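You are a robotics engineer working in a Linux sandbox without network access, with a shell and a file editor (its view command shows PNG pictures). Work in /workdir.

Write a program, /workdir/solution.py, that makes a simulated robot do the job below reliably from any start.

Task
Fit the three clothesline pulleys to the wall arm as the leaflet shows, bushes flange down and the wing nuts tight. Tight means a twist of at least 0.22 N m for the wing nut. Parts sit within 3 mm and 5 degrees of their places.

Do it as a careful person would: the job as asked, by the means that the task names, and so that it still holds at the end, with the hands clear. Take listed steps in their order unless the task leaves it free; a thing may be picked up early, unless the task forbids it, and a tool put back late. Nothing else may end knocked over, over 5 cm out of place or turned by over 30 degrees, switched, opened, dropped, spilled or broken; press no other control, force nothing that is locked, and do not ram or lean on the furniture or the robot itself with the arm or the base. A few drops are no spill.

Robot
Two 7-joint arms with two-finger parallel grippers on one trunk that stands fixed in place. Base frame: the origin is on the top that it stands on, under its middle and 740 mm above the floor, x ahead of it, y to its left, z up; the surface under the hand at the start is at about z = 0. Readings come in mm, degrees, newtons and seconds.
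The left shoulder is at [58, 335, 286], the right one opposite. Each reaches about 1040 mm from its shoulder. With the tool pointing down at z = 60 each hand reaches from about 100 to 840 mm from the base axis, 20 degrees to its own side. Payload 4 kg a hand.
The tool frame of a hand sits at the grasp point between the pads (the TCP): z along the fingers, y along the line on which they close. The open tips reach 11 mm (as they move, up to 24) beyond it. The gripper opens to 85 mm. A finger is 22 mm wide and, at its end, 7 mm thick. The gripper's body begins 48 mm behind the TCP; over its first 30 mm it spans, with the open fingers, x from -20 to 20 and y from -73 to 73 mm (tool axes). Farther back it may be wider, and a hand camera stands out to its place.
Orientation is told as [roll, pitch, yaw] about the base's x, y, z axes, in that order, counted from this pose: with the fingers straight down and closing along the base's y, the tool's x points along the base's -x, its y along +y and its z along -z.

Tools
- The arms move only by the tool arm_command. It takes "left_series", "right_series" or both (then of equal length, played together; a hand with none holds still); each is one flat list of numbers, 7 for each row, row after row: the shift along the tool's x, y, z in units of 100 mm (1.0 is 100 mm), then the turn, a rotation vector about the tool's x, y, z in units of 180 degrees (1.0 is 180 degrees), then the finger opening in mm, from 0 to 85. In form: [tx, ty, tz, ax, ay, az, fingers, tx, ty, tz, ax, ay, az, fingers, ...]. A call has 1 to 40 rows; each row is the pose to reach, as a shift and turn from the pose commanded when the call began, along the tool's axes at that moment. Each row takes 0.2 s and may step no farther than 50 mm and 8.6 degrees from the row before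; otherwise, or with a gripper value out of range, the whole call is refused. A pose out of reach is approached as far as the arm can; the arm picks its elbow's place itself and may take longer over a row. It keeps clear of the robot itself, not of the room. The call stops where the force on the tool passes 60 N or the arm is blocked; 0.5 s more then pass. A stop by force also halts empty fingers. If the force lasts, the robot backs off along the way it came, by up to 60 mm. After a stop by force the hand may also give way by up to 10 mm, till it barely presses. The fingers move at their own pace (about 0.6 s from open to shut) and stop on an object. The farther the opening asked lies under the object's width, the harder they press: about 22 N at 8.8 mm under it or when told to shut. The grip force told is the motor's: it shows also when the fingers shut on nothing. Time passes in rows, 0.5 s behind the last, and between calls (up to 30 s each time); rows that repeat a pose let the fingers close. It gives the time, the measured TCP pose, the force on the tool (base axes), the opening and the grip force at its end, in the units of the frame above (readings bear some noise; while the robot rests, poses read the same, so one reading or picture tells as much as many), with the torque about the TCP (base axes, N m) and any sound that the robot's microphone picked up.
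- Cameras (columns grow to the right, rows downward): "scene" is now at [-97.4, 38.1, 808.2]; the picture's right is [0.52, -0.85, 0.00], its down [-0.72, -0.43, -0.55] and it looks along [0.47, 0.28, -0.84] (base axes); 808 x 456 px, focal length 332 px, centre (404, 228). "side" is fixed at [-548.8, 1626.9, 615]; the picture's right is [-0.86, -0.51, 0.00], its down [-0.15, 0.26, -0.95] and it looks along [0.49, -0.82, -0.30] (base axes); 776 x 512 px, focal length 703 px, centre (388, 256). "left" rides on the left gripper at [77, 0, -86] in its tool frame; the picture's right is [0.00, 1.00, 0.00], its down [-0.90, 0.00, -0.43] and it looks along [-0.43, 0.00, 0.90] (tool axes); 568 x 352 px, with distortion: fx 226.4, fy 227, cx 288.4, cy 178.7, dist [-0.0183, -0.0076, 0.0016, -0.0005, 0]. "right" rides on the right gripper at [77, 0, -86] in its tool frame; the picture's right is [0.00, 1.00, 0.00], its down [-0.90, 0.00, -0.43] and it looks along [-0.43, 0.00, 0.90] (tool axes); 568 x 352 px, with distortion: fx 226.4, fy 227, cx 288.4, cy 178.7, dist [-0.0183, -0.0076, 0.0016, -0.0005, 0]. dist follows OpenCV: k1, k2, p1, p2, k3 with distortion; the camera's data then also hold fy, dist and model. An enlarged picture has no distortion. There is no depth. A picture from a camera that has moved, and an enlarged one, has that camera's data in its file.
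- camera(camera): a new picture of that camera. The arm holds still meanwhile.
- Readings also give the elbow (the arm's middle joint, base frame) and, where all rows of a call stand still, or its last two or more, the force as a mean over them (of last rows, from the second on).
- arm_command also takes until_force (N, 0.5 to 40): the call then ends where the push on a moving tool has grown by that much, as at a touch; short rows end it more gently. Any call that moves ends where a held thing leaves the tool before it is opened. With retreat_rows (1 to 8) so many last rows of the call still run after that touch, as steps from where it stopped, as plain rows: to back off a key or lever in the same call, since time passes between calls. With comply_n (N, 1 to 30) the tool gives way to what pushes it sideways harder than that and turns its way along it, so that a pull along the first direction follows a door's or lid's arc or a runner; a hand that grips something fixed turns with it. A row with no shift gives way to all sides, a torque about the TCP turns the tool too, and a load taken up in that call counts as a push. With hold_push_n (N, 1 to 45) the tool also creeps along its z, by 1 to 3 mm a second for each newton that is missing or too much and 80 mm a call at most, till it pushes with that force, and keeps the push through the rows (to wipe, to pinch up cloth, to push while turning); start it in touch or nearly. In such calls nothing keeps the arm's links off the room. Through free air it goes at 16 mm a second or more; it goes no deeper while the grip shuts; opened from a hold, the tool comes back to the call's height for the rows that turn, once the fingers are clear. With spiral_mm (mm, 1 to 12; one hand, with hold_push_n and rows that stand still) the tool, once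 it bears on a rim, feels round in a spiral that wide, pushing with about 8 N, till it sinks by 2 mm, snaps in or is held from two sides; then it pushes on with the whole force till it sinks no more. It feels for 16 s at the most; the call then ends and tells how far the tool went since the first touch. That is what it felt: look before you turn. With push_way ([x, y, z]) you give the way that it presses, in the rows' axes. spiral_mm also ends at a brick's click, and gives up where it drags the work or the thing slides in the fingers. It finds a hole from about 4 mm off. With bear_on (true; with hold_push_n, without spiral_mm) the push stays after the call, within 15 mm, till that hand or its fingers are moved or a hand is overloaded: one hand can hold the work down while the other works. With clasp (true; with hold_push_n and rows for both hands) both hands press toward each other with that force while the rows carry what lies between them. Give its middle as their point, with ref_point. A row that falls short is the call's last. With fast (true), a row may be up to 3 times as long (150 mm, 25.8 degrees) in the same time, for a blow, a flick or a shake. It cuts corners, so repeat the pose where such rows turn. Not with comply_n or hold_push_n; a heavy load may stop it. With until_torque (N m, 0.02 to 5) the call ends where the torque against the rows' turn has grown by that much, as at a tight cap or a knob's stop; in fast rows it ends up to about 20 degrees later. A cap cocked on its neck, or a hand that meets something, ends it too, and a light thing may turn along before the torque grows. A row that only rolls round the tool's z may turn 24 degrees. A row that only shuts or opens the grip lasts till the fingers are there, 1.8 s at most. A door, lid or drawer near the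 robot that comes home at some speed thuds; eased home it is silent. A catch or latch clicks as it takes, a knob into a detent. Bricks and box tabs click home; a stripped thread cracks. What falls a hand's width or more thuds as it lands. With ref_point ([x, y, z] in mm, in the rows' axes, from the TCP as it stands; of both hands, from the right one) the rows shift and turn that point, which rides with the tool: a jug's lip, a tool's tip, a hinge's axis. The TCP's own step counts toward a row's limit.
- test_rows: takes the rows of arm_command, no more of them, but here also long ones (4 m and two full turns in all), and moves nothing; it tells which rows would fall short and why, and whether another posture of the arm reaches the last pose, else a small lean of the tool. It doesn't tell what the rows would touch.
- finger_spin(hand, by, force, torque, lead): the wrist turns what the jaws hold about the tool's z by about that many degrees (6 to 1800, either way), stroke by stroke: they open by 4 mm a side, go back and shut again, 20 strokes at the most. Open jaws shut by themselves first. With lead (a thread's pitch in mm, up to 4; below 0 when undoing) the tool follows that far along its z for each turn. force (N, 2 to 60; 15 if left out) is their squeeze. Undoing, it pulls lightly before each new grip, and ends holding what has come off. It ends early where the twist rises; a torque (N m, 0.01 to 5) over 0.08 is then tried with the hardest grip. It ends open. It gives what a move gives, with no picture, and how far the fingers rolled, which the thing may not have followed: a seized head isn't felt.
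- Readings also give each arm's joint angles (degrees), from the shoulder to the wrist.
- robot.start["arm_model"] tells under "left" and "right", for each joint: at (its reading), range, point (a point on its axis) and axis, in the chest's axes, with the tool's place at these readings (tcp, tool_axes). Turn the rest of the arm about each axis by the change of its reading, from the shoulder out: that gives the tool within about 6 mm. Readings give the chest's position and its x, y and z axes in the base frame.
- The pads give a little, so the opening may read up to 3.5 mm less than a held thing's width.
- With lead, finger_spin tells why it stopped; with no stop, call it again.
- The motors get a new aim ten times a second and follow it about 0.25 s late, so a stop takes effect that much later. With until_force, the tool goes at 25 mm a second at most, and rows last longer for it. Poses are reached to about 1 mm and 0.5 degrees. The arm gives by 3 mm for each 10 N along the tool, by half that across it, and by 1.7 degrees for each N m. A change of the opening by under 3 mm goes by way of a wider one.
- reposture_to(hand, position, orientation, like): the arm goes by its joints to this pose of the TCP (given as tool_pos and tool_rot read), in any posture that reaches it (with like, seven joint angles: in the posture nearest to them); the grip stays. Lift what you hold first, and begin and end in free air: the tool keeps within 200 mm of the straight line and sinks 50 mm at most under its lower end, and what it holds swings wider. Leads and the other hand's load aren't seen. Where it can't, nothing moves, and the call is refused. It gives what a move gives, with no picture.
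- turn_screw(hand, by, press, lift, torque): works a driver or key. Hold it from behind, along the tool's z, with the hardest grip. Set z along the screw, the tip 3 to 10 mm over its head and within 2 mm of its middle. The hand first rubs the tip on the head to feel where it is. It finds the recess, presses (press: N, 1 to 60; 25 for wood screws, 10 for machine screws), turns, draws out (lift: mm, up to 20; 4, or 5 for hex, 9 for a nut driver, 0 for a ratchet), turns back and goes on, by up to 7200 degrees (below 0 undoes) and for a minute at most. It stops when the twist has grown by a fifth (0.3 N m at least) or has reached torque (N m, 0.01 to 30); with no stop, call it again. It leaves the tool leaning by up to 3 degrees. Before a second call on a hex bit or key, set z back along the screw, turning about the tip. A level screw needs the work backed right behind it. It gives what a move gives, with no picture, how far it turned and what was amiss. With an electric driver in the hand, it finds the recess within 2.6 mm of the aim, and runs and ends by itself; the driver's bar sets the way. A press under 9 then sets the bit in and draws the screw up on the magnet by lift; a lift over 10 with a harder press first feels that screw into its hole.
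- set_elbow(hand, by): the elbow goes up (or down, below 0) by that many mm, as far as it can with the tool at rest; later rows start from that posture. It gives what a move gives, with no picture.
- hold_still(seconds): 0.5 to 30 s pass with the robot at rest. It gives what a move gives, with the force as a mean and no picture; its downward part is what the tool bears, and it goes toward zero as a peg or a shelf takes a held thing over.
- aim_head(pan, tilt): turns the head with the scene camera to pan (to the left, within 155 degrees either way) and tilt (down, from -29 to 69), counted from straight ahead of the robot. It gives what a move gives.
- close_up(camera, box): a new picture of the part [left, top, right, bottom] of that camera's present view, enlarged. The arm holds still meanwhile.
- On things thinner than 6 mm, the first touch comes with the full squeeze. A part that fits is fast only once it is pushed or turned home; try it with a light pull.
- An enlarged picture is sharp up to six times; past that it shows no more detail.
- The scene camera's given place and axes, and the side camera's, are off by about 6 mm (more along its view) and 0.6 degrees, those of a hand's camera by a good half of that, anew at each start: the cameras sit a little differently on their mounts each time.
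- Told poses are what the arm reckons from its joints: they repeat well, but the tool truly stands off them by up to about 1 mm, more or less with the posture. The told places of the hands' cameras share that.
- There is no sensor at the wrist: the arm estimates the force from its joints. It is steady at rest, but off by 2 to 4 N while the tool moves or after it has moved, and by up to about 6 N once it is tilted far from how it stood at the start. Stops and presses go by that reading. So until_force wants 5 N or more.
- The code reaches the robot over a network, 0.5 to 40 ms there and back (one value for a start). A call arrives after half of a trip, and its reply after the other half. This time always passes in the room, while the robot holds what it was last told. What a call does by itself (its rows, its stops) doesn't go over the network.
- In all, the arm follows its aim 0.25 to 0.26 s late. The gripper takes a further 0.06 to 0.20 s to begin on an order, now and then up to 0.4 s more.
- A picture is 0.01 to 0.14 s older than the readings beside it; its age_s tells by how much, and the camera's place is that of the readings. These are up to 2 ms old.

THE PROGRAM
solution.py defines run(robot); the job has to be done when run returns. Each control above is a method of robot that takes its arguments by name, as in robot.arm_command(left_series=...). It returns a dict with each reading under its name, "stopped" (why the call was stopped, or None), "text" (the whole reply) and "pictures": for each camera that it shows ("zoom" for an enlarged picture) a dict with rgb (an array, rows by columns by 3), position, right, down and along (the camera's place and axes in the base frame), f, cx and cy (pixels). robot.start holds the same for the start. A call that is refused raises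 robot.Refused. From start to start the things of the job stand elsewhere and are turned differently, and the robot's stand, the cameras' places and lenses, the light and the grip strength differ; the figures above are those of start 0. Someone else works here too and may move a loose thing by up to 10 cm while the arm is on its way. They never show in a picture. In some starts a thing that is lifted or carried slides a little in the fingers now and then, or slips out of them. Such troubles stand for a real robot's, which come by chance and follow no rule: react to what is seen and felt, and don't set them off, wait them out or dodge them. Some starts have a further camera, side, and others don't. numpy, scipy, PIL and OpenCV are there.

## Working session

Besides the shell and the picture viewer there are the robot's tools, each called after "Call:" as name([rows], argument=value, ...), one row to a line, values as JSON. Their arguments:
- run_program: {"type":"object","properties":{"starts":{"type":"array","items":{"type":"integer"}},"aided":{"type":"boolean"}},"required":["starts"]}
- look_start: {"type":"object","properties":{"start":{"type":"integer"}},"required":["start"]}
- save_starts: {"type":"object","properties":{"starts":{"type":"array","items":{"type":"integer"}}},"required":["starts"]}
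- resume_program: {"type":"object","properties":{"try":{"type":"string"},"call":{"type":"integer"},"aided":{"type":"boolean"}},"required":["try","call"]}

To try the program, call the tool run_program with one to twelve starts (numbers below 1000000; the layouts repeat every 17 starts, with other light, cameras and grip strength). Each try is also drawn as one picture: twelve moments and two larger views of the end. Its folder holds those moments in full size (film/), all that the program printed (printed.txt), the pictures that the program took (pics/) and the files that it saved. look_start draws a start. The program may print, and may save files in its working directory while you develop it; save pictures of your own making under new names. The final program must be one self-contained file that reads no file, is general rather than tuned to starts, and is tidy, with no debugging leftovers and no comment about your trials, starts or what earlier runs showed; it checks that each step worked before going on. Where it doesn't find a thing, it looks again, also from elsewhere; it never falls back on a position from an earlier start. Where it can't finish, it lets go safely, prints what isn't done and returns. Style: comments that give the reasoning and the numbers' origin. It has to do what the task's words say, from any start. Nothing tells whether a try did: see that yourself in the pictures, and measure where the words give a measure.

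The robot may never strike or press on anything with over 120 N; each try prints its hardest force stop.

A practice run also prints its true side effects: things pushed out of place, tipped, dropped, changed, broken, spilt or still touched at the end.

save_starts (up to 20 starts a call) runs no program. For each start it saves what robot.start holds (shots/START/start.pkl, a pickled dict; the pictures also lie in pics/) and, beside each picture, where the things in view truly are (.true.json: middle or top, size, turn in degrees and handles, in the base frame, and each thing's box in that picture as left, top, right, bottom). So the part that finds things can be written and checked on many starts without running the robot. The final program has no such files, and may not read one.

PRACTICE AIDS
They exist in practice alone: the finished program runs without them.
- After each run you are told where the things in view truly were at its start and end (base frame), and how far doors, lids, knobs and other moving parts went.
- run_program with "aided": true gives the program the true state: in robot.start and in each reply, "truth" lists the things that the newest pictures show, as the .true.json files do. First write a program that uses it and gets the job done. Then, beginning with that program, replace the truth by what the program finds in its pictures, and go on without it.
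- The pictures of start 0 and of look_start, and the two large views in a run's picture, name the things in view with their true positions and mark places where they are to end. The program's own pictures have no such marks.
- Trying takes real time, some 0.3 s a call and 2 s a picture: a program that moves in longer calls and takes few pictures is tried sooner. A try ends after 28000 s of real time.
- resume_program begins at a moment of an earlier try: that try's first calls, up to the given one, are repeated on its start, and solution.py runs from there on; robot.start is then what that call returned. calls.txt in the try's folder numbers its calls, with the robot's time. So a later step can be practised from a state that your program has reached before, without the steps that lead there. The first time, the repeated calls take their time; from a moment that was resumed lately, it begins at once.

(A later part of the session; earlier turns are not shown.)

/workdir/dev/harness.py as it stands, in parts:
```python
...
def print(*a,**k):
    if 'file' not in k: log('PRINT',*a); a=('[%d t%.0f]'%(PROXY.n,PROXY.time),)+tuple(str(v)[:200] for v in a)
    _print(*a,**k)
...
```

```bash
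cd /workdir && cat runs/033_start129/printed.txt | uniq -c; awk '{printf "%s:%s:%s ", $1,$2,substr($4,1,3)} NR%14==0{print ""}' runs/033_start129/calls.txt | sed -n 4,34p; sed -n 63,196p src/60_robot.py
```

```text
      1 Trying anew: the fingers did not close on the bush.
     14 Trying anew: reposture_to was refused: it found no way there; nothing moved.
      1 Trying anew: the guard has left the left hand.
      1 All three pulleys are fitted and tight.
43:75.3:hol 44:75.3:clo 45:76.8:arm 46:77.7:arm 47:80.3:rep 48:82.9:rep 49:84.7:rep 50:85.7:hol 51:85.7:clo 52:85.9:clo 53:90.7:arm 54:91.6:arm 55:93.7:arm 56:96.2:rep 
57:97.3:hol 58:97.3:clo 59:97.4:clo 60:97.6:clo 61:100.8:arm 62:101.8:hol 63:106.2:arm 64:107.1:arm 65:109.0:arm 66:110.0:hol 67:110.0:clo 68:122.3:rep 69:123.3:hol 70:123.4:clo 
71:125.9:arm 72:127.0:hol 73:127.0:clo 74:129.6:arm 75:130.6:hol 76:130.6:clo 77:132.4:arm 78:133.3:arm 79:137.4:rep 80:141.3:rep 81:147.2:rep 82:153.1:rep 83:155.9:rep 84:156.9:hol 
85:157.0:clo 86:157.1:clo 87:161.9:arm 88:163.2:arm 89:164.3:arm 90:166.5:arm 91:173.6:rep 92:175.9:rep 93:176.9:hol 94:177.0:clo 95:177.0:clo 96:179.7:rep 97:182.2:rep 98:184.2:rep 
99:186.7:rep 100:188.5:rep 101:191.0:rep 102:195.9:rep 103:199.3:rep 104:201.5:rep 105:202.5:hol 106:202.5:clo 107:202.7:clo 108:207.5:arm 109:208.6:arm 110:210.7:arm 111:214.1:rep 112:215.2:hol 
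113:215.2:clo 114:215.3:clo 115:215.5:clo 116:218.9:arm 117:219.9:hol 118:224.2:arm 119:225.1:arm 120:226.9:arm 121:227.9:hol 122:227.9:clo 123:231.4:rep 124:234.5:rep 125:236.6:rep 126:238.3:rep 
127:240.3:rep 128:241.9:rep 129:243.5:rep 130:245.2:rep 131:246.8:rep 132:248.4:rep 133:250.1:rep 134:251.7:rep 135:253.0:rep 136:254.5:rep 137:256.1:rep 138:257.7:rep 139:259.4:rep 140:261.2:rep 
141:262.9:rep 142:273.3:rep 143:274.3:hol 144:274.3:clo 145:274.5:clo 146:279.1:arm 147:280.2:arm 148:282.3:arm 149:284.9:rep 150:286.0:hol 151:286.0:clo 152:286.1:clo 153:291.7:arm 154:292.8:arm 
155:293.7:arm 156:295.8:arm 157:299.1:rep 158:301.1:rep 159:302.1:hol 160:302.1:clo 161:302.3:clo 162:307.6:arm 163:308.6:arm 164:310.7:arm 165:311.5:rep 166:317.8:rep 167:318.9:hol 168:318.9:clo 
169:319.0:clo 170:319.2:clo 171:322.5:arm 172:323.6:hol 173:327.9:arm 174:328.8:arm 175:330.7:arm 176:331.7:hol 177:331.8:clo 178:335.1:arm 179:337.1:rep 180:338.2:hol 181:338.2:clo 182:338.3:clo 
183:342.9:arm 184:344.5:arm 185:347.2:arm 186:348.0:rep 187:349.8:rep 188:350.9:hol 189:350.9:clo 190:351.0:clo 191:351.1:clo 192:351.3:clo 193:354.7:arm 194:355.8:hol 195:360.6:arm 196:361.8:arm 
197:364.4:arm 198:365.4:hol 199:365.5:clo 200:367.9:arm 201:370.7:rep 202:372.1:rep 203:373.2:hol 204:373.2:clo 205:373.3:clo 206:378.1:arm 207:379.8:arm 208:382.3:arm 209:385.2:rep 210:386.2:hol 
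211:386.2:clo 212:386.3:clo 213:386.5:clo 214:386.6:clo 215:390.0:arm 216:391.0:hol 217:395.2:arm 218:396.1:arm 219:397.8:arm 220:398.8:hol 221:398.9:clo 222:403.6:rep 223:404.6:hol 224:404.6:clo 
225:404.7:clo 226:409.5:arm 227:411.1:arm 228:413.6:arm 229:417.7:rep 230:418.7:hol 231:418.7:clo 232:418.8:clo 233:418.9:clo 234:419.0:clo 235:422.4:arm 236:423.4:hol 237:427.5:arm 238:428.6:arm 
239:430.3:arm 240:431.4:hol 241:431.4:clo 242:433.0:arm 243:438.3:rep 244:441.4:rep 245:442.4:hol 246:442.4:clo 247:443.1:clo 248:447.9:arm 249:449.5:arm 250:451.6:arm 251:452.6:rep 252:454.0:arm 
253:468.7:rep 254:472.0:rep 255:475.0:rep 256:478.1:rep 257:480.6:rep 258:481.6:hol 259:481.6:clo 260:481.7:clo 261:485.2:rep 262:487.6:rep 263:488.6:hol 264:488.6:clo 265:489.4:clo 266:493.9:arm 
267:495.4:arm 268:497.5:arm 269:499.1:rep 270:501.6:rep 271:504.0:rep 272:505.0:hol 273:505.0:clo 274:505.1:clo 275:505.2:clo 276:505.4:clo 277:508.7:arm 278:509.7:hol 279:514.6:arm 280:515.6:arm 
281:517.5:arm 282:518.5:hol 283:518.5:clo 284:524.3:rep 285:525.8:rep 286:526.8:hol 287:526.9:clo 288:527.5:clo 289:532.1:arm 290:533.7:arm 291:535.9:arm 292:537.0:rep 293:542.0:rep 294:547.0:rep 
295:548.0:hol 296:548.0:clo 297:548.1:clo 298:548.2:clo 299:548.4:clo 300:551.7:arm 301:552.7:hol 302:557.6:arm 303:558.5:arm 304:560.5:arm 305:561.5:hol 306:561.5:clo 307:564.8:arm 308:576.6:rep 
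309:578.7:rep 310:581.9:rep 311:585.0:rep 312:586.9:rep 313:587.9:hol 314:587.9:clo 315:588.6:clo 316:593.1:arm 317:594.8:arm 318:596.9:arm 319:598.8:rep 320:608.7:rep 321:609.7:hol 322:609.7:clo 
323:609.8:clo 324:610.0:clo 325:610.1:clo 326:613.5:arm 327:614.5:hol 328:619.4:arm 329:620.7:arm 330:622.7:arm 331:623.7:hol 332:623.7:clo 333:629.3:rep 334:630.6:rep 335:631.3:arm 336:635.6:arm 
337:637.2:arm 338:640.6:arm 339:642.1:arm 340:644.2:arm 341:649.2:rep 342:650.9:rep 343:651.9:hol 344:651.9:clo 345:659.3:arm 346:662.5:rep 347:663.5:hol 348:663.6:clo 349:664.2:clo 350:668.8:arm 
351:670.2:arm 352:672.3:arm 353:673.8:rep 354:676.0:rep 355:677.0:hol 356:677.0:clo 357:677.1:clo 358:677.3:clo 359:677.5:clo 360:680.5:arm 361:681.5:hol 362:683.0:arm 363:685.9:arm 364:687.0:arm 
365:688.4:arm 366:689.4:hol 367:689.4:clo 368:692.1:arm 369:693.0:rep 370:705.0:rep 371:706.8:rep 372:707.8:hol 373:707.9:clo 374:711.4:arm 375:714.5:arm 376:715.6:arm 377:716.4:arm 378:718.7:arm 
379:720.2:arm 380:721.2:hol 381:721.3:clo 382:723.0:arm 383:726.7:arm 384:728.0:arm 385:728.7:arm 386:732.0:arm 387:732.7:arm 388:733.4:arm 389:734.1:arm 390:734.8:arm 391:735.6:arm 392:736.3:arm 
393:737.0:arm 394:737.7:arm 395:738.4:arm 396:739.2:arm 397:739.9:arm 398:740.6:arm 399:741.3:arm 400:742.9:arm 401:743.9:hol 402:743.9:clo 403:745.6:arm 404:746.3:arm 405:747.5:arm 406:748.2:arm 
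407:749.7:arm 408:751.2:arm 409:752.3:hol 410:752.3:clo 411:754.0:arm 412:757.7:arm 413:759.0:arm 414:759.7:arm 415:763.5:arm 416:765.0:arm 417:766.0:hol 418:766.0:clo 419:767.7:arm 420:771.6:arm 
421:773.1:arm 422:773.8:arm 423:777.6:arm 424:779.1:arm 425:780.1:hol 426:780.1:clo 427:781.7:arm 428:785.4:arm 429:786.7:arm 430:787.5:arm 431:792.0:arm 432:793.5:arm 433:794.5:hol 434:794.6:clo 
435:796.1:arm 436:799.9:arm 437:801.2:arm 438:801.9:arm 439:806.2:arm 440:807.8:arm 441:808.8:hol 442:808.8:clo 443:810.3:arm 444:814.0:arm 445:815.1:arm 446:815.8:arm 447:818.3:arm 448:819.0:arm 
449:819.7:arm 450:820.5:arm 451:821.2:arm 452:821.9:arm 453:822.6:arm 454:823.3:arm 455:824.0:arm 456:824.8:arm 457:825.5:arm 458:826.2:arm 459:826.9:arm 460:827.7:arm 461:829.2:arm 462:830.2:hol 
463:830.2:clo 464:831.7:arm 465:832.4:arm 466:833.8:arm 467:834.5:arm 468:836.4:arm 469:838.0:arm 470:839.0:hol 471:839.0:clo 472:840.5:arm 473:844.2:arm 474:845.3:arm 475:846.0:arm 476:850.2:arm 
class Arm:
    def __init__(self, link, hand):
        self.link, self.hand = link, hand
        # Rows count from the pose last commanded, which the arm trails while it moves or presses.
        self.aim = self.pose()
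        self.at_rest = True
        self.fingers = self.spread = 85.0  # the opening that is asked for, and the last one but for a grip
        self.load = None
        self.camera = HandCamera(self)

    def reading(self, name):
        return np.array(self.link.readings[f"{self.hand}_{name}"], float)

    def pose(self):
        axes = Rotation.from_euler("xyz", self.reading("tool_rot"), degrees=True).as_matrix()
        return frame(self.reading("tool_pos"), axes @ FINGERS_DOWN)

    def joints(self):
        return self.reading("joint angles")

    def opening(self):
        return float(self.reading("opening"))

    def torque(self):
        """The torque on the tool about the upright."""
        return self.reading("torque")[2]

    def carried_balls(self):
        return carried_balls(self.opening(), self.load)

    def balls(self):
        return arm_balls(self.hand, self.reading("elbow")[None], self.pose()[None], self.carried_balls())[0]

    def held(self):
        """Its load, with its pose in the base frame."""
        return Part(self.load.kind, self.pose() @ self.load.pose)

    def finger_screen(self):
        """The fingers as a (shape, pose) that hides what lies behind them."""
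        gap, tip = self.opening() / 2, tip_reach(self.opening())
        return Shape(*[block((-11.5, 11.5), sorted((side * (gap + 0.2), side * (gap + 9))), (tip - 60, tip + 0.5))
                       for side in (1, -1)]), self.pose()

    def settle(self):
        """Lets the arm come to rest, as a picture is a little older than the readings."""
        if not self.at_rest:
            self.link.call("hold_still", seconds=0.5)
            self.at_rest = True

    def has_lost_load(self):
        return self.load is not None and self.opening() < 3

    def conclude(self, reply, goal, by_touch=False):
        """Notes where a move has left the arm; tells whether it ended early."""
        stopped = bool(reply["stopped"])
        # The arm keeps within 1 mm and 0.5 degrees of its aim, and gives 3 mm for each 10 N.
        error = inverse(goal) @ self.pose()
        short = length(error[:3, 3]) > 8 or length(turn_of(error[:3, :3])) > 4
        self.aim, self.at_rest = self.pose() if stopped or short else goal, False
        if self.has_lost_load():
            raise Trouble(f"the {self.load.kind.name} has left the {self.hand} hand")
        if stopped and not by_touch:
            raise Trouble(f"the {self.hand} arm was stopped: {reply['stopped']}")
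        if short and not stopped:
            raise Shortfall(f"the {self.hand} arm did not get there")
        return stopped

    def follow(self, poses, **feeling):
        """Runs a row for each pose; tells whether they ended early."""
        series = []
        for pose in poses:
            step = inverse(self.aim) @ pose
            series += [*step[:3, 3] / 100, *turn_of(step[:3, :3]) / 180, self.fingers]
        reply = self.link.call("arm_command", **{f"{self.hand}_series": [float(v) for v in series]}, **feeling)
        return self.conclude(reply, poses[-1], bool(feeling))

    def move(self, *goals, stride=20.0, **feeling):
        """Goes straight from goal to goal, by stride mm and 8 degrees a row at the most."""
        poses = [self.aim]
        for goal in goals:
            start = poses[-1]
            step = inverse(start) @ goal
            shift, vector = step[:3, 3], turn_of(step[:3, :3])
            count = 1 + int(max(length(shift) / stride, length(vector) / 8))
            poses += [start @ frame(shift * k / count, turn(vector * k / count)) for k in range(1, count + 1)]
        return any(self.follow(poses[first:first + 40], **feeling) for first in range(1, len(poses), 40))

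    def feel(self, *goals, stride=5.0):
        """Goes slowly; tells whether it touched something. The force reading errs by up to 4 N."""
        return self.move(*goals, stride=stride, until_force=9.0)

    def swing(self, pivot, angle):
        """Turns the hand about the upright through the pivot."""
        count = 1 + int(abs(angle) / 8)
        self.follow([turned_about(self.aim, pivot, Z * angle * k / count) for k in range(1, count + 1)])

    def roll(self, angle, **feeling):
        """Turns the hand about its own z; a positive angle tightens a nut."""
        # The last joint makes 70 degrees a second; beyond that the whole arm would swing along.
        count = 1 + int(abs(angle) / 12)
        return self.follow([self.aim @ upright(0, 0, 0, angle * k / count) for k in range(1, count + 1)], **feeling)

    def set_fingers(self, opening):
        opening = min(opening, 85.0)
        if opening != self.fingers:
            self.fingers, self.spread = opening, opening or self.spread
            self.follow([self.aim])

    def release(self):
        """Opens the fingers as far as they were before they closed."""
        self.load = None
        self.set_fingers(self.spread)

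    def close_on(self, width):
        """Shuts the fingers; tells whether they hold that width. It reads up to 3.5 mm less."""
        self.set_fingers(0)
        return -4 < self.opening() - width < 2.5

    def reposture(self, joints):
        goal = arm_at(self.hand, joints[None])[1][0]
        angles = Rotation.from_matrix(goal[:3, :3] @ FINGERS_DOWN).as_euler("xyz", degrees=True)
        reply = self.link.call("reposture_to", hand=self.hand, position=goal[:3, 3].tolist(),
                               orientation=angles.tolist(), like=joints.tolist())
        self.conclude(reply, goal)


def carried_balls(opening, load):
    """The balls of a hand and of the part that it holds, in the tool's frame."""
    if not load:
        return hand_balls(opening)
    held = load.kind.balls()
    return np.vstack([hand_balls(opening), np.c_[apply(load.pose, held[:, :3]), held[:, 3]]])
```

View /workdir/runs/033_start129/film.png

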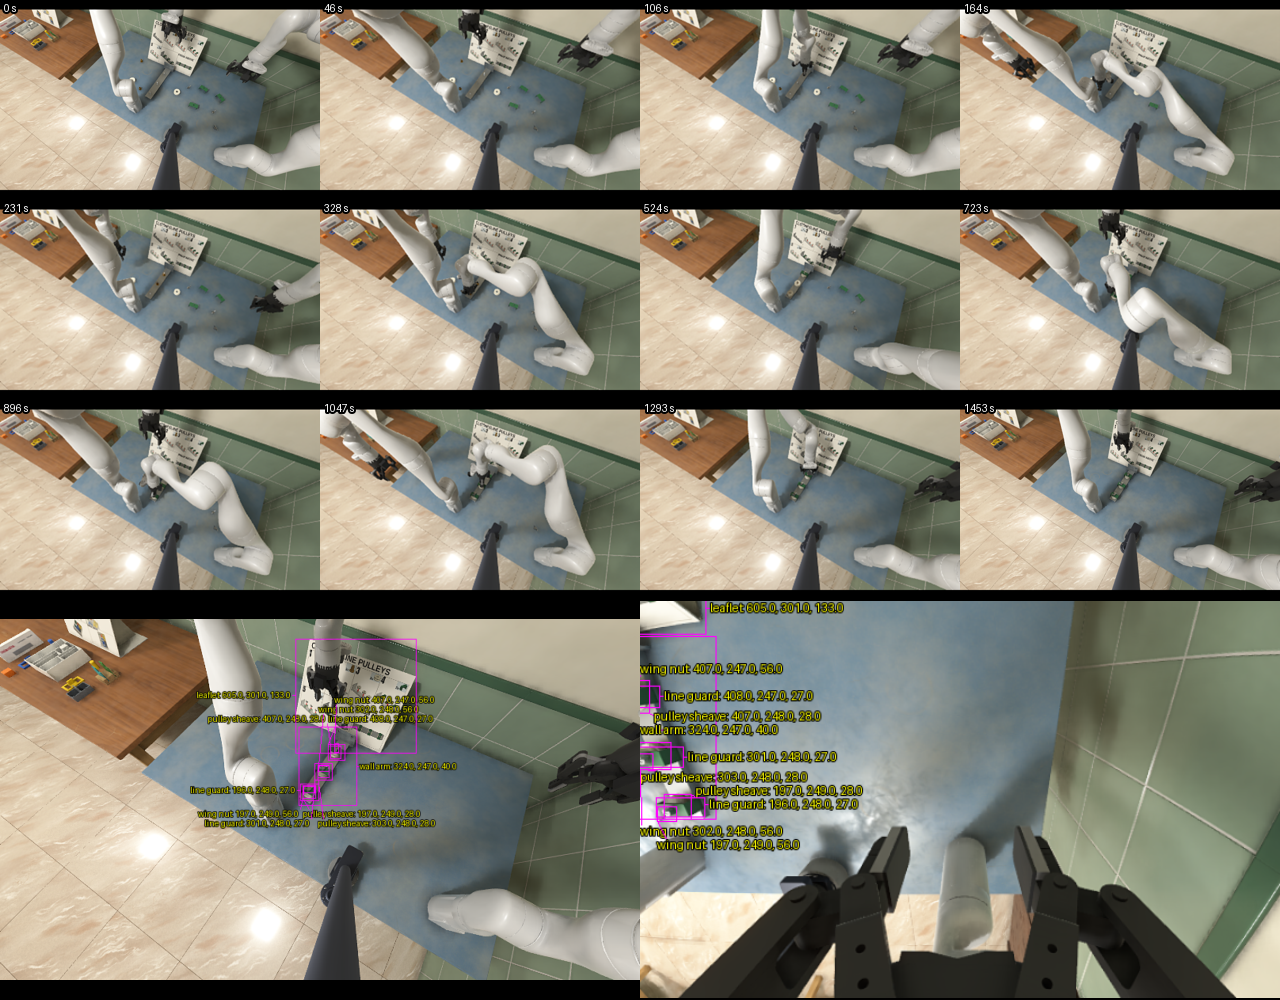

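```bash
cd /workdir && sed -n 1,49p src/70_moves.py && sed -n 1,33p src/60_robot.py && cat > solution.py <<'EOF'
def run(robot):
    s = robot.start
    for h in ("left", "right"):
        print(h, s[h + "_tool_pos"], s[h + "_tool_rot"], s[h + "_joint angles"], s[h + "_opening"])
EOF
```

```text
# ---------------------------------------------------------------------------
# Choosing postures, and getting the arms there without touching anything.
# ---------------------------------------------------------------------------

HOVER_Z = CLUTTER_Z + 14  # the lowest point of a hand and its load before and after each descent
JOINT_SPEED = 20.0        # degrees a second, in reposture_to
IMPOSSIBLE = 1e4          # the cost of what cannot be done
SWIVELS = (0, -30, 30)    # the elbow stays up unless it is in the way there
ROOM_GAP, ARM_GAP = 8.0, 20.0  # the least that is kept from what stands fixed, and from the other arm

# A checked way to work somewhere: the tool's pose there, the pose and joints from which it
# comes down, the balls that the arm passes through, and its drawbacks, counted as seconds.
Stance = namedtuple("Stance", "arm pose hover joints balls cost")


def hover_over(pose, carried):
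    lowest = (apply(pose, carried[:, :3])[:, 2] - carried[:, 3]).min()
    return shifted(pose, Z * (HOVER_Z - lowest))


def descent(pose, carried, set_back=0.0):
    """The route straight down to a pose. Its hover may be set back from the camera's side."""
    above = hover_over(pose, carried)
    heights = np.linspace(0, above[2, 3] - pose[2, 3], 5)
    return [shifted(above, -set_back * np.cross(pose[:3, 1], -Z))] + [shifted(pose, z * Z) for z in heights]


def airy_joints(hand, bearings, radii, heights, rolls):
    """Postures high over the table, with the elbow up and the fingers down."""
    cases = np.array(list(itertools.product(bearings, radii, heights, rolls)))
    poses = [upright(*SHOULDERS[hand][:2], height, bearing) @ frame(radius * X, turn(180 * Z) @ FINGERS_DOWN)
             for bearing, radius, height, _ in cases]
    joints = joints_for(hand, np.array(poses))
    joints[:, 6] = cases[:, 3]
    return joints[joint_room(joints) >= 0]


def seconds(start, end):
    return np.abs(end - start).max(-1) / JOINT_SPEED


def alike(first, second):
    return first.arm is second.arm and np.abs(first.joints - second.joints).max() < 22


def cheapest(stances):
    return min((stance.cost for stance in stances), default=IMPOSSIBLE)


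# ---------------------------------------------------------------------------
# The robot's controls: cameras and arms.
# ---------------------------------------------------------------------------


class Trouble(Exception):
    """A step did not work out. The job looks again and tries anew."""


class Refusal(Trouble):
    """The robot would not take a call, and nothing has moved."""


class Shortfall(Trouble):
    """The arm has stopped short of its aim, at the end of its reach or to keep clear of the robot."""


class Link:
    """Passes calls on to the robot and keeps the newest of each reading."""

    def __init__(self, robot):
        self.robot = robot
        self.readings = dict(robot.start)

    def call(self, control, **arguments):
        try:
            reply = getattr(self.robot, control)(**arguments)
        except self.robot.Refused as refusal:
            raise Refusal(f"{control} was refused: {refusal}") from refusal
        self.readings.update(reply)
        return reply
```

Call:
resume_program(try="runs/033_start129", call=127)

```text
start 129: the program ran to its end; ended at 240 s after 0 calls; force stops 0; side effects: none; picture: runs/034_start129/film.png
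truly, at the start (base frame, mm): wall arm middle [325.0, 285.0, 40.0], turned 178.0 degrees; flanged bush middle [202.0, 389.0, 12.0], turned -173.0 degrees; pulley sheave middle [321.0, 118.0, 9.0], turned 34.0 degrees; line guard middle [273.0, -40.0, 18.0], turned -173.0 degrees; flanged bush middle [446.0, 538.0, 12.0], turned -174.0 degrees; pulley sheave middle [233.0, 487.0, 9.0], turned -176.0 degrees; line guard middle [432.0, -192.0, 18.0], turned 148.0 degrees; flanged bush middle [102.0, 466.0, 12.0], turned 31.0 degrees; pulley sheave middle [132.0, 556.0, 9.0], turned -104.0 degrees; line guard middle [444.0, -53.0, 18.0], turned -11.0 degrees; wing nut middle [308.0, -189.0, 11.0], turned 155.0 degrees; wing nut middle [407.0, 54.0, 11.0], turned 148.0 degrees; wing nut middle [204.0, -240.0, 11.0], turned 47.0 degrees; leaflet middle [605.0, 301.0, 133.0], turned -89.0 degrees
truly, at the end (base frame, mm): wall arm middle [325.0, 286.0, 40.0], turned 178.0 degrees; flanged bush middle [143.0, 392.0, 12.0], turned 177.0 degrees; pulley sheave middle [321.0, 118.0, 9.0], turned 34.0 degrees; line guard middle [273.0, -40.0, 18.0], turned -173.0 degrees; flanged bush middle [407.0, 283.0, 28.0], turned 141.0 degrees; pulley sheave middle [233.0, 487.0, 9.0], turned -176.0 degrees; line guard middle [432.0, -192.0, 18.0], turned 148.0 degrees; flanged bush middle [303.0, 287.0, 28.0], turned 41.0 degrees; pulley sheave middle [132.0, 556.0, 9.0], turned -104.0 degrees; line guard middle [444.0, -53.0, 18.0], turned -11.0 degrees; wing nut middle [308.0, -189.0, 11.0], turned 155.0 degrees; wing nut middle [407.0, 54.0, 11.0], turned 148.0 degrees; wing nut middle [204.0, -240.0, 11.0], turned 47.0 degrees; leaflet middle [605.0, 301.0, 133.0], turned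 -89.0 degrees
left [239.6, 544.3, 219.6] [0.0, 0.0, -130.0] [-46.3, 2.6, 4.2, 121.7, -0.3, 55.7, 0.6] 28.9
right [251.2, 317.3, 131.0] [0.1, -13.4, 152.5] [66.0, 58.9, -4.0, 44.4, -10.2, 75.8, -93.1] 28.9
```

Call:
resume_program(try="runs/033_start129", call=134)

```text
start 129: the program ran to its end; ended at 251 s after 0 calls; force stops 0; side effects: none; picture: runs/035_start129/film.png
truly, at the start (base frame, mm): wall arm middle [325.0, 285.0, 40.0], turned 178.0 degrees; flanged bush middle [202.0, 389.0, 12.0], turned -173.0 degrees; pulley sheave middle [321.0, 118.0, 9.0], turned 34.0 degrees; line guard middle [273.0, -40.0, 18.0], turned -173.0 degrees; flanged bush middle [446.0, 538.0, 12.0], turned -174.0 degrees; pulley sheave middle [233.0, 487.0, 9.0], turned -176.0 degrees; line guard middle [432.0, -192.0, 18.0], turned 148.0 degrees; flanged bush middle [102.0, 466.0, 12.0], turned 31.0 degrees; pulley sheave middle [132.0, 556.0, 9.0], turned -104.0 degrees; line guard middle [444.0, -53.0, 18.0], turned -11.0 degrees; wing nut middle [308.0, -189.0, 11.0], turned 155.0 degrees; wing nut middle [407.0, 54.0, 11.0], turned 148.0 degrees; wing nut middle [204.0, -240.0, 11.0], turned 47.0 degrees; leaflet middle [605.0, 301.0, 133.0], turned -89.0 degrees
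truly, at the end (base frame, mm): wall arm middle [325.0, 286.0, 40.0], turned 178.0 degrees; flanged bush middle [143.0, 392.0, 12.0], turned 177.0 degrees; pulley sheave middle [321.0, 118.0, 9.0], turned 34.0 degrees; line guard middle [273.0, -40.0, 18.0], turned -173.0 degrees; flanged bush middle [407.0, 283.0, 28.0], turned 141.0 degrees; pulley sheave middle [233.0, 487.0, 9.0], turned -176.0 degrees; line guard middle [432.0, -192.0, 18.0], turned 148.0 degrees; flanged bush middle [303.0, 287.0, 28.0], turned 41.0 degrees; pulley sheave middle [132.0, 556.0, 9.0], turned -104.0 degrees; line guard middle [444.0, -53.0, 18.0], turned -11.0 degrees; wing nut middle [308.0, -189.0, 11.0], turned 155.0 degrees; wing nut middle [407.0, 54.0, 11.0], turned 148.0 degrees; wing nut middle [204.0, -240.0, 11.0], turned 47.0 degrees; leaflet middle [605.0, 301.0, 133.0], turned -89.0 degrees
left [239.7, 544.2, 219.6] [0.0, 0.0, -130.0] [-46.3, 2.6, 4.2, 121.7, -0.3, 55.7, 0.6] 28.9
right [208.1, 350.9, 119.2] [1.3, -15.2, 148.2] [74.7, 62.4, 12.8, 39.5, -27.2, 78.5, -95.0] 28.9
```

Call:
resume_program(try="runs/033_start129", call=142)

```text
start 129: the program ran to its end; ended at 272 s after 0 calls; force stops 0; side effects: none; picture: runs/036_start129/film.png
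truly, at the start (base frame, mm): wall arm middle [325.0, 285.0, 40.0], turned 178.0 degrees; flanged bush middle [202.0, 389.0, 12.0], turned -173.0 degrees; pulley sheave middle [321.0, 118.0, 9.0], turned 34.0 degrees; line guard middle [273.0, -40.0, 18.0], turned -173.0 degrees; flanged bush middle [446.0, 538.0, 12.0], turned -174.0 degrees; pulley sheave middle [233.0, 487.0, 9.0], turned -176.0 degrees; line guard middle [432.0, -192.0, 18.0], turned 148.0 degrees; flanged bush middle [102.0, 466.0, 12.0], turned 31.0 degrees; pulley sheave middle [132.0, 556.0, 9.0], turned -104.0 degrees; line guard middle [444.0, -53.0, 18.0], turned -11.0 degrees; wing nut middle [308.0, -189.0, 11.0], turned 155.0 degrees; wing nut middle [407.0, 54.0, 11.0], turned 148.0 degrees; wing nut middle [204.0, -240.0, 11.0], turned 47.0 degrees; leaflet middle [605.0, 301.0, 133.0], turned -89.0 degrees
truly, at the end (base frame, mm): wall arm middle [325.0, 286.0, 40.0], turned 178.0 degrees; flanged bush middle [143.0, 392.0, 12.0], turned 177.0 degrees; pulley sheave middle [321.0, 118.0, 9.0], turned 34.0 degrees; line guard middle [273.0, -40.0, 18.0], turned -173.0 degrees; flanged bush middle [407.0, 283.0, 28.0], turned 141.0 degrees; pulley sheave middle [233.0, 487.0, 9.0], turned -176.0 degrees; line guard middle [432.0, -192.0, 18.0], turned 148.0 degrees; flanged bush middle [303.0, 287.0, 28.0], turned 41.0 degrees; pulley sheave middle [132.0, 556.0, 9.0], turned -104.0 degrees; line guard middle [444.0, -53.0, 18.0], turned -11.0 degrees; wing nut middle [308.0, -189.0, 11.0], turned 155.0 degrees; wing nut middle [407.0, 54.0, 11.0], turned 148.0 degrees; wing nut middle [204.0, -240.0, 11.0], turned 47.0 degrees
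left [239.8, 544.2, 219.6] [0.0, 0.0, -130.0] [-46.3, 2.6, 4.2, 121.7, -0.3, 55.7, 0.6] 28.9
right [147.1, 389.3, 120.1] [-0.2, 33.3, -31.1] [68.4, 63.2, -3.9, 45.1, -31.6, 68.3, 90.0] 28.9
```

```bash
cd /workdir && cat src/*.py > solution.py && cmp solution.py tmp/final_033.py && echo restored
```

```text
restored
```

```bash
cd /workdir && cmp solution.py runs/033_start148/solution.py && echo "identical to the tested file"; python3 -m py_compile solution.py && echo compiles; grep -n -E "^import|^from" solution.py; grep -n -i -E "open\(|imread|imwrite|pickle|json|truth|debug|TODO|start [0-9]|trial|earlier run|sleep" solution.py; grep -n "print(" solution.py; sed -n 1,22p solution.py
```

```text
identical to the tested file
compiles
12:import itertools
13:from collections import namedtuple
14:from contextlib import suppress
15:from dataclasses import dataclass, field, replace
16:from functools import lru_cache, partial
18:import cv2
19:import numpy as np
20:from scipy.optimize import least_squares, linear_sum_assignment
21:from scipy.sparse.csgraph import dijkstra
22:from scipy.spatial.distance import cdist
23:from scipy.spatial.transform import Rotation
463:        def misses(trial):
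464:            return ((view.project(apply(moved(trial), points)) - targets) * normals).sum(1)
2306:                    print(f"Giving up: {trouble}.")
2308:                print(f"Trying anew: {trouble}.")
2331:        print("Not done: " + ", ".join(undone) + "." if undone else "All three pulleys are fitted and tight.")
"""Fits three clothesline pulleys to the wall arm, in the leaflet's order.

Each stud gets a bush (flange down), a sheave, a guard and a wing nut, which is run down and
tightened by hand. The head finds table, leaflet and wall arm roughly. All else is measured with
the hands' cameras, by fitting the edges of solid models to enlarged pictures.

The job is a loop over a record of where things are. Each step looks before it acts and checks
its result. If one goes wrong, as when a part has been moved or has slipped out, the record is
put right by looking again, and the next step is chosen from that.
"""

import itertools
from collections import namedtuple
from contextlib import suppress
from dataclasses import dataclass, field, replace
from functools import lru_cache, partial

import cv2
import numpy as np
from scipy.optimize import least_squares, linear_sum_assignment
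from scipy.sparse.csgraph import dijkstra
from scipy.spatial.distance import cdist
```

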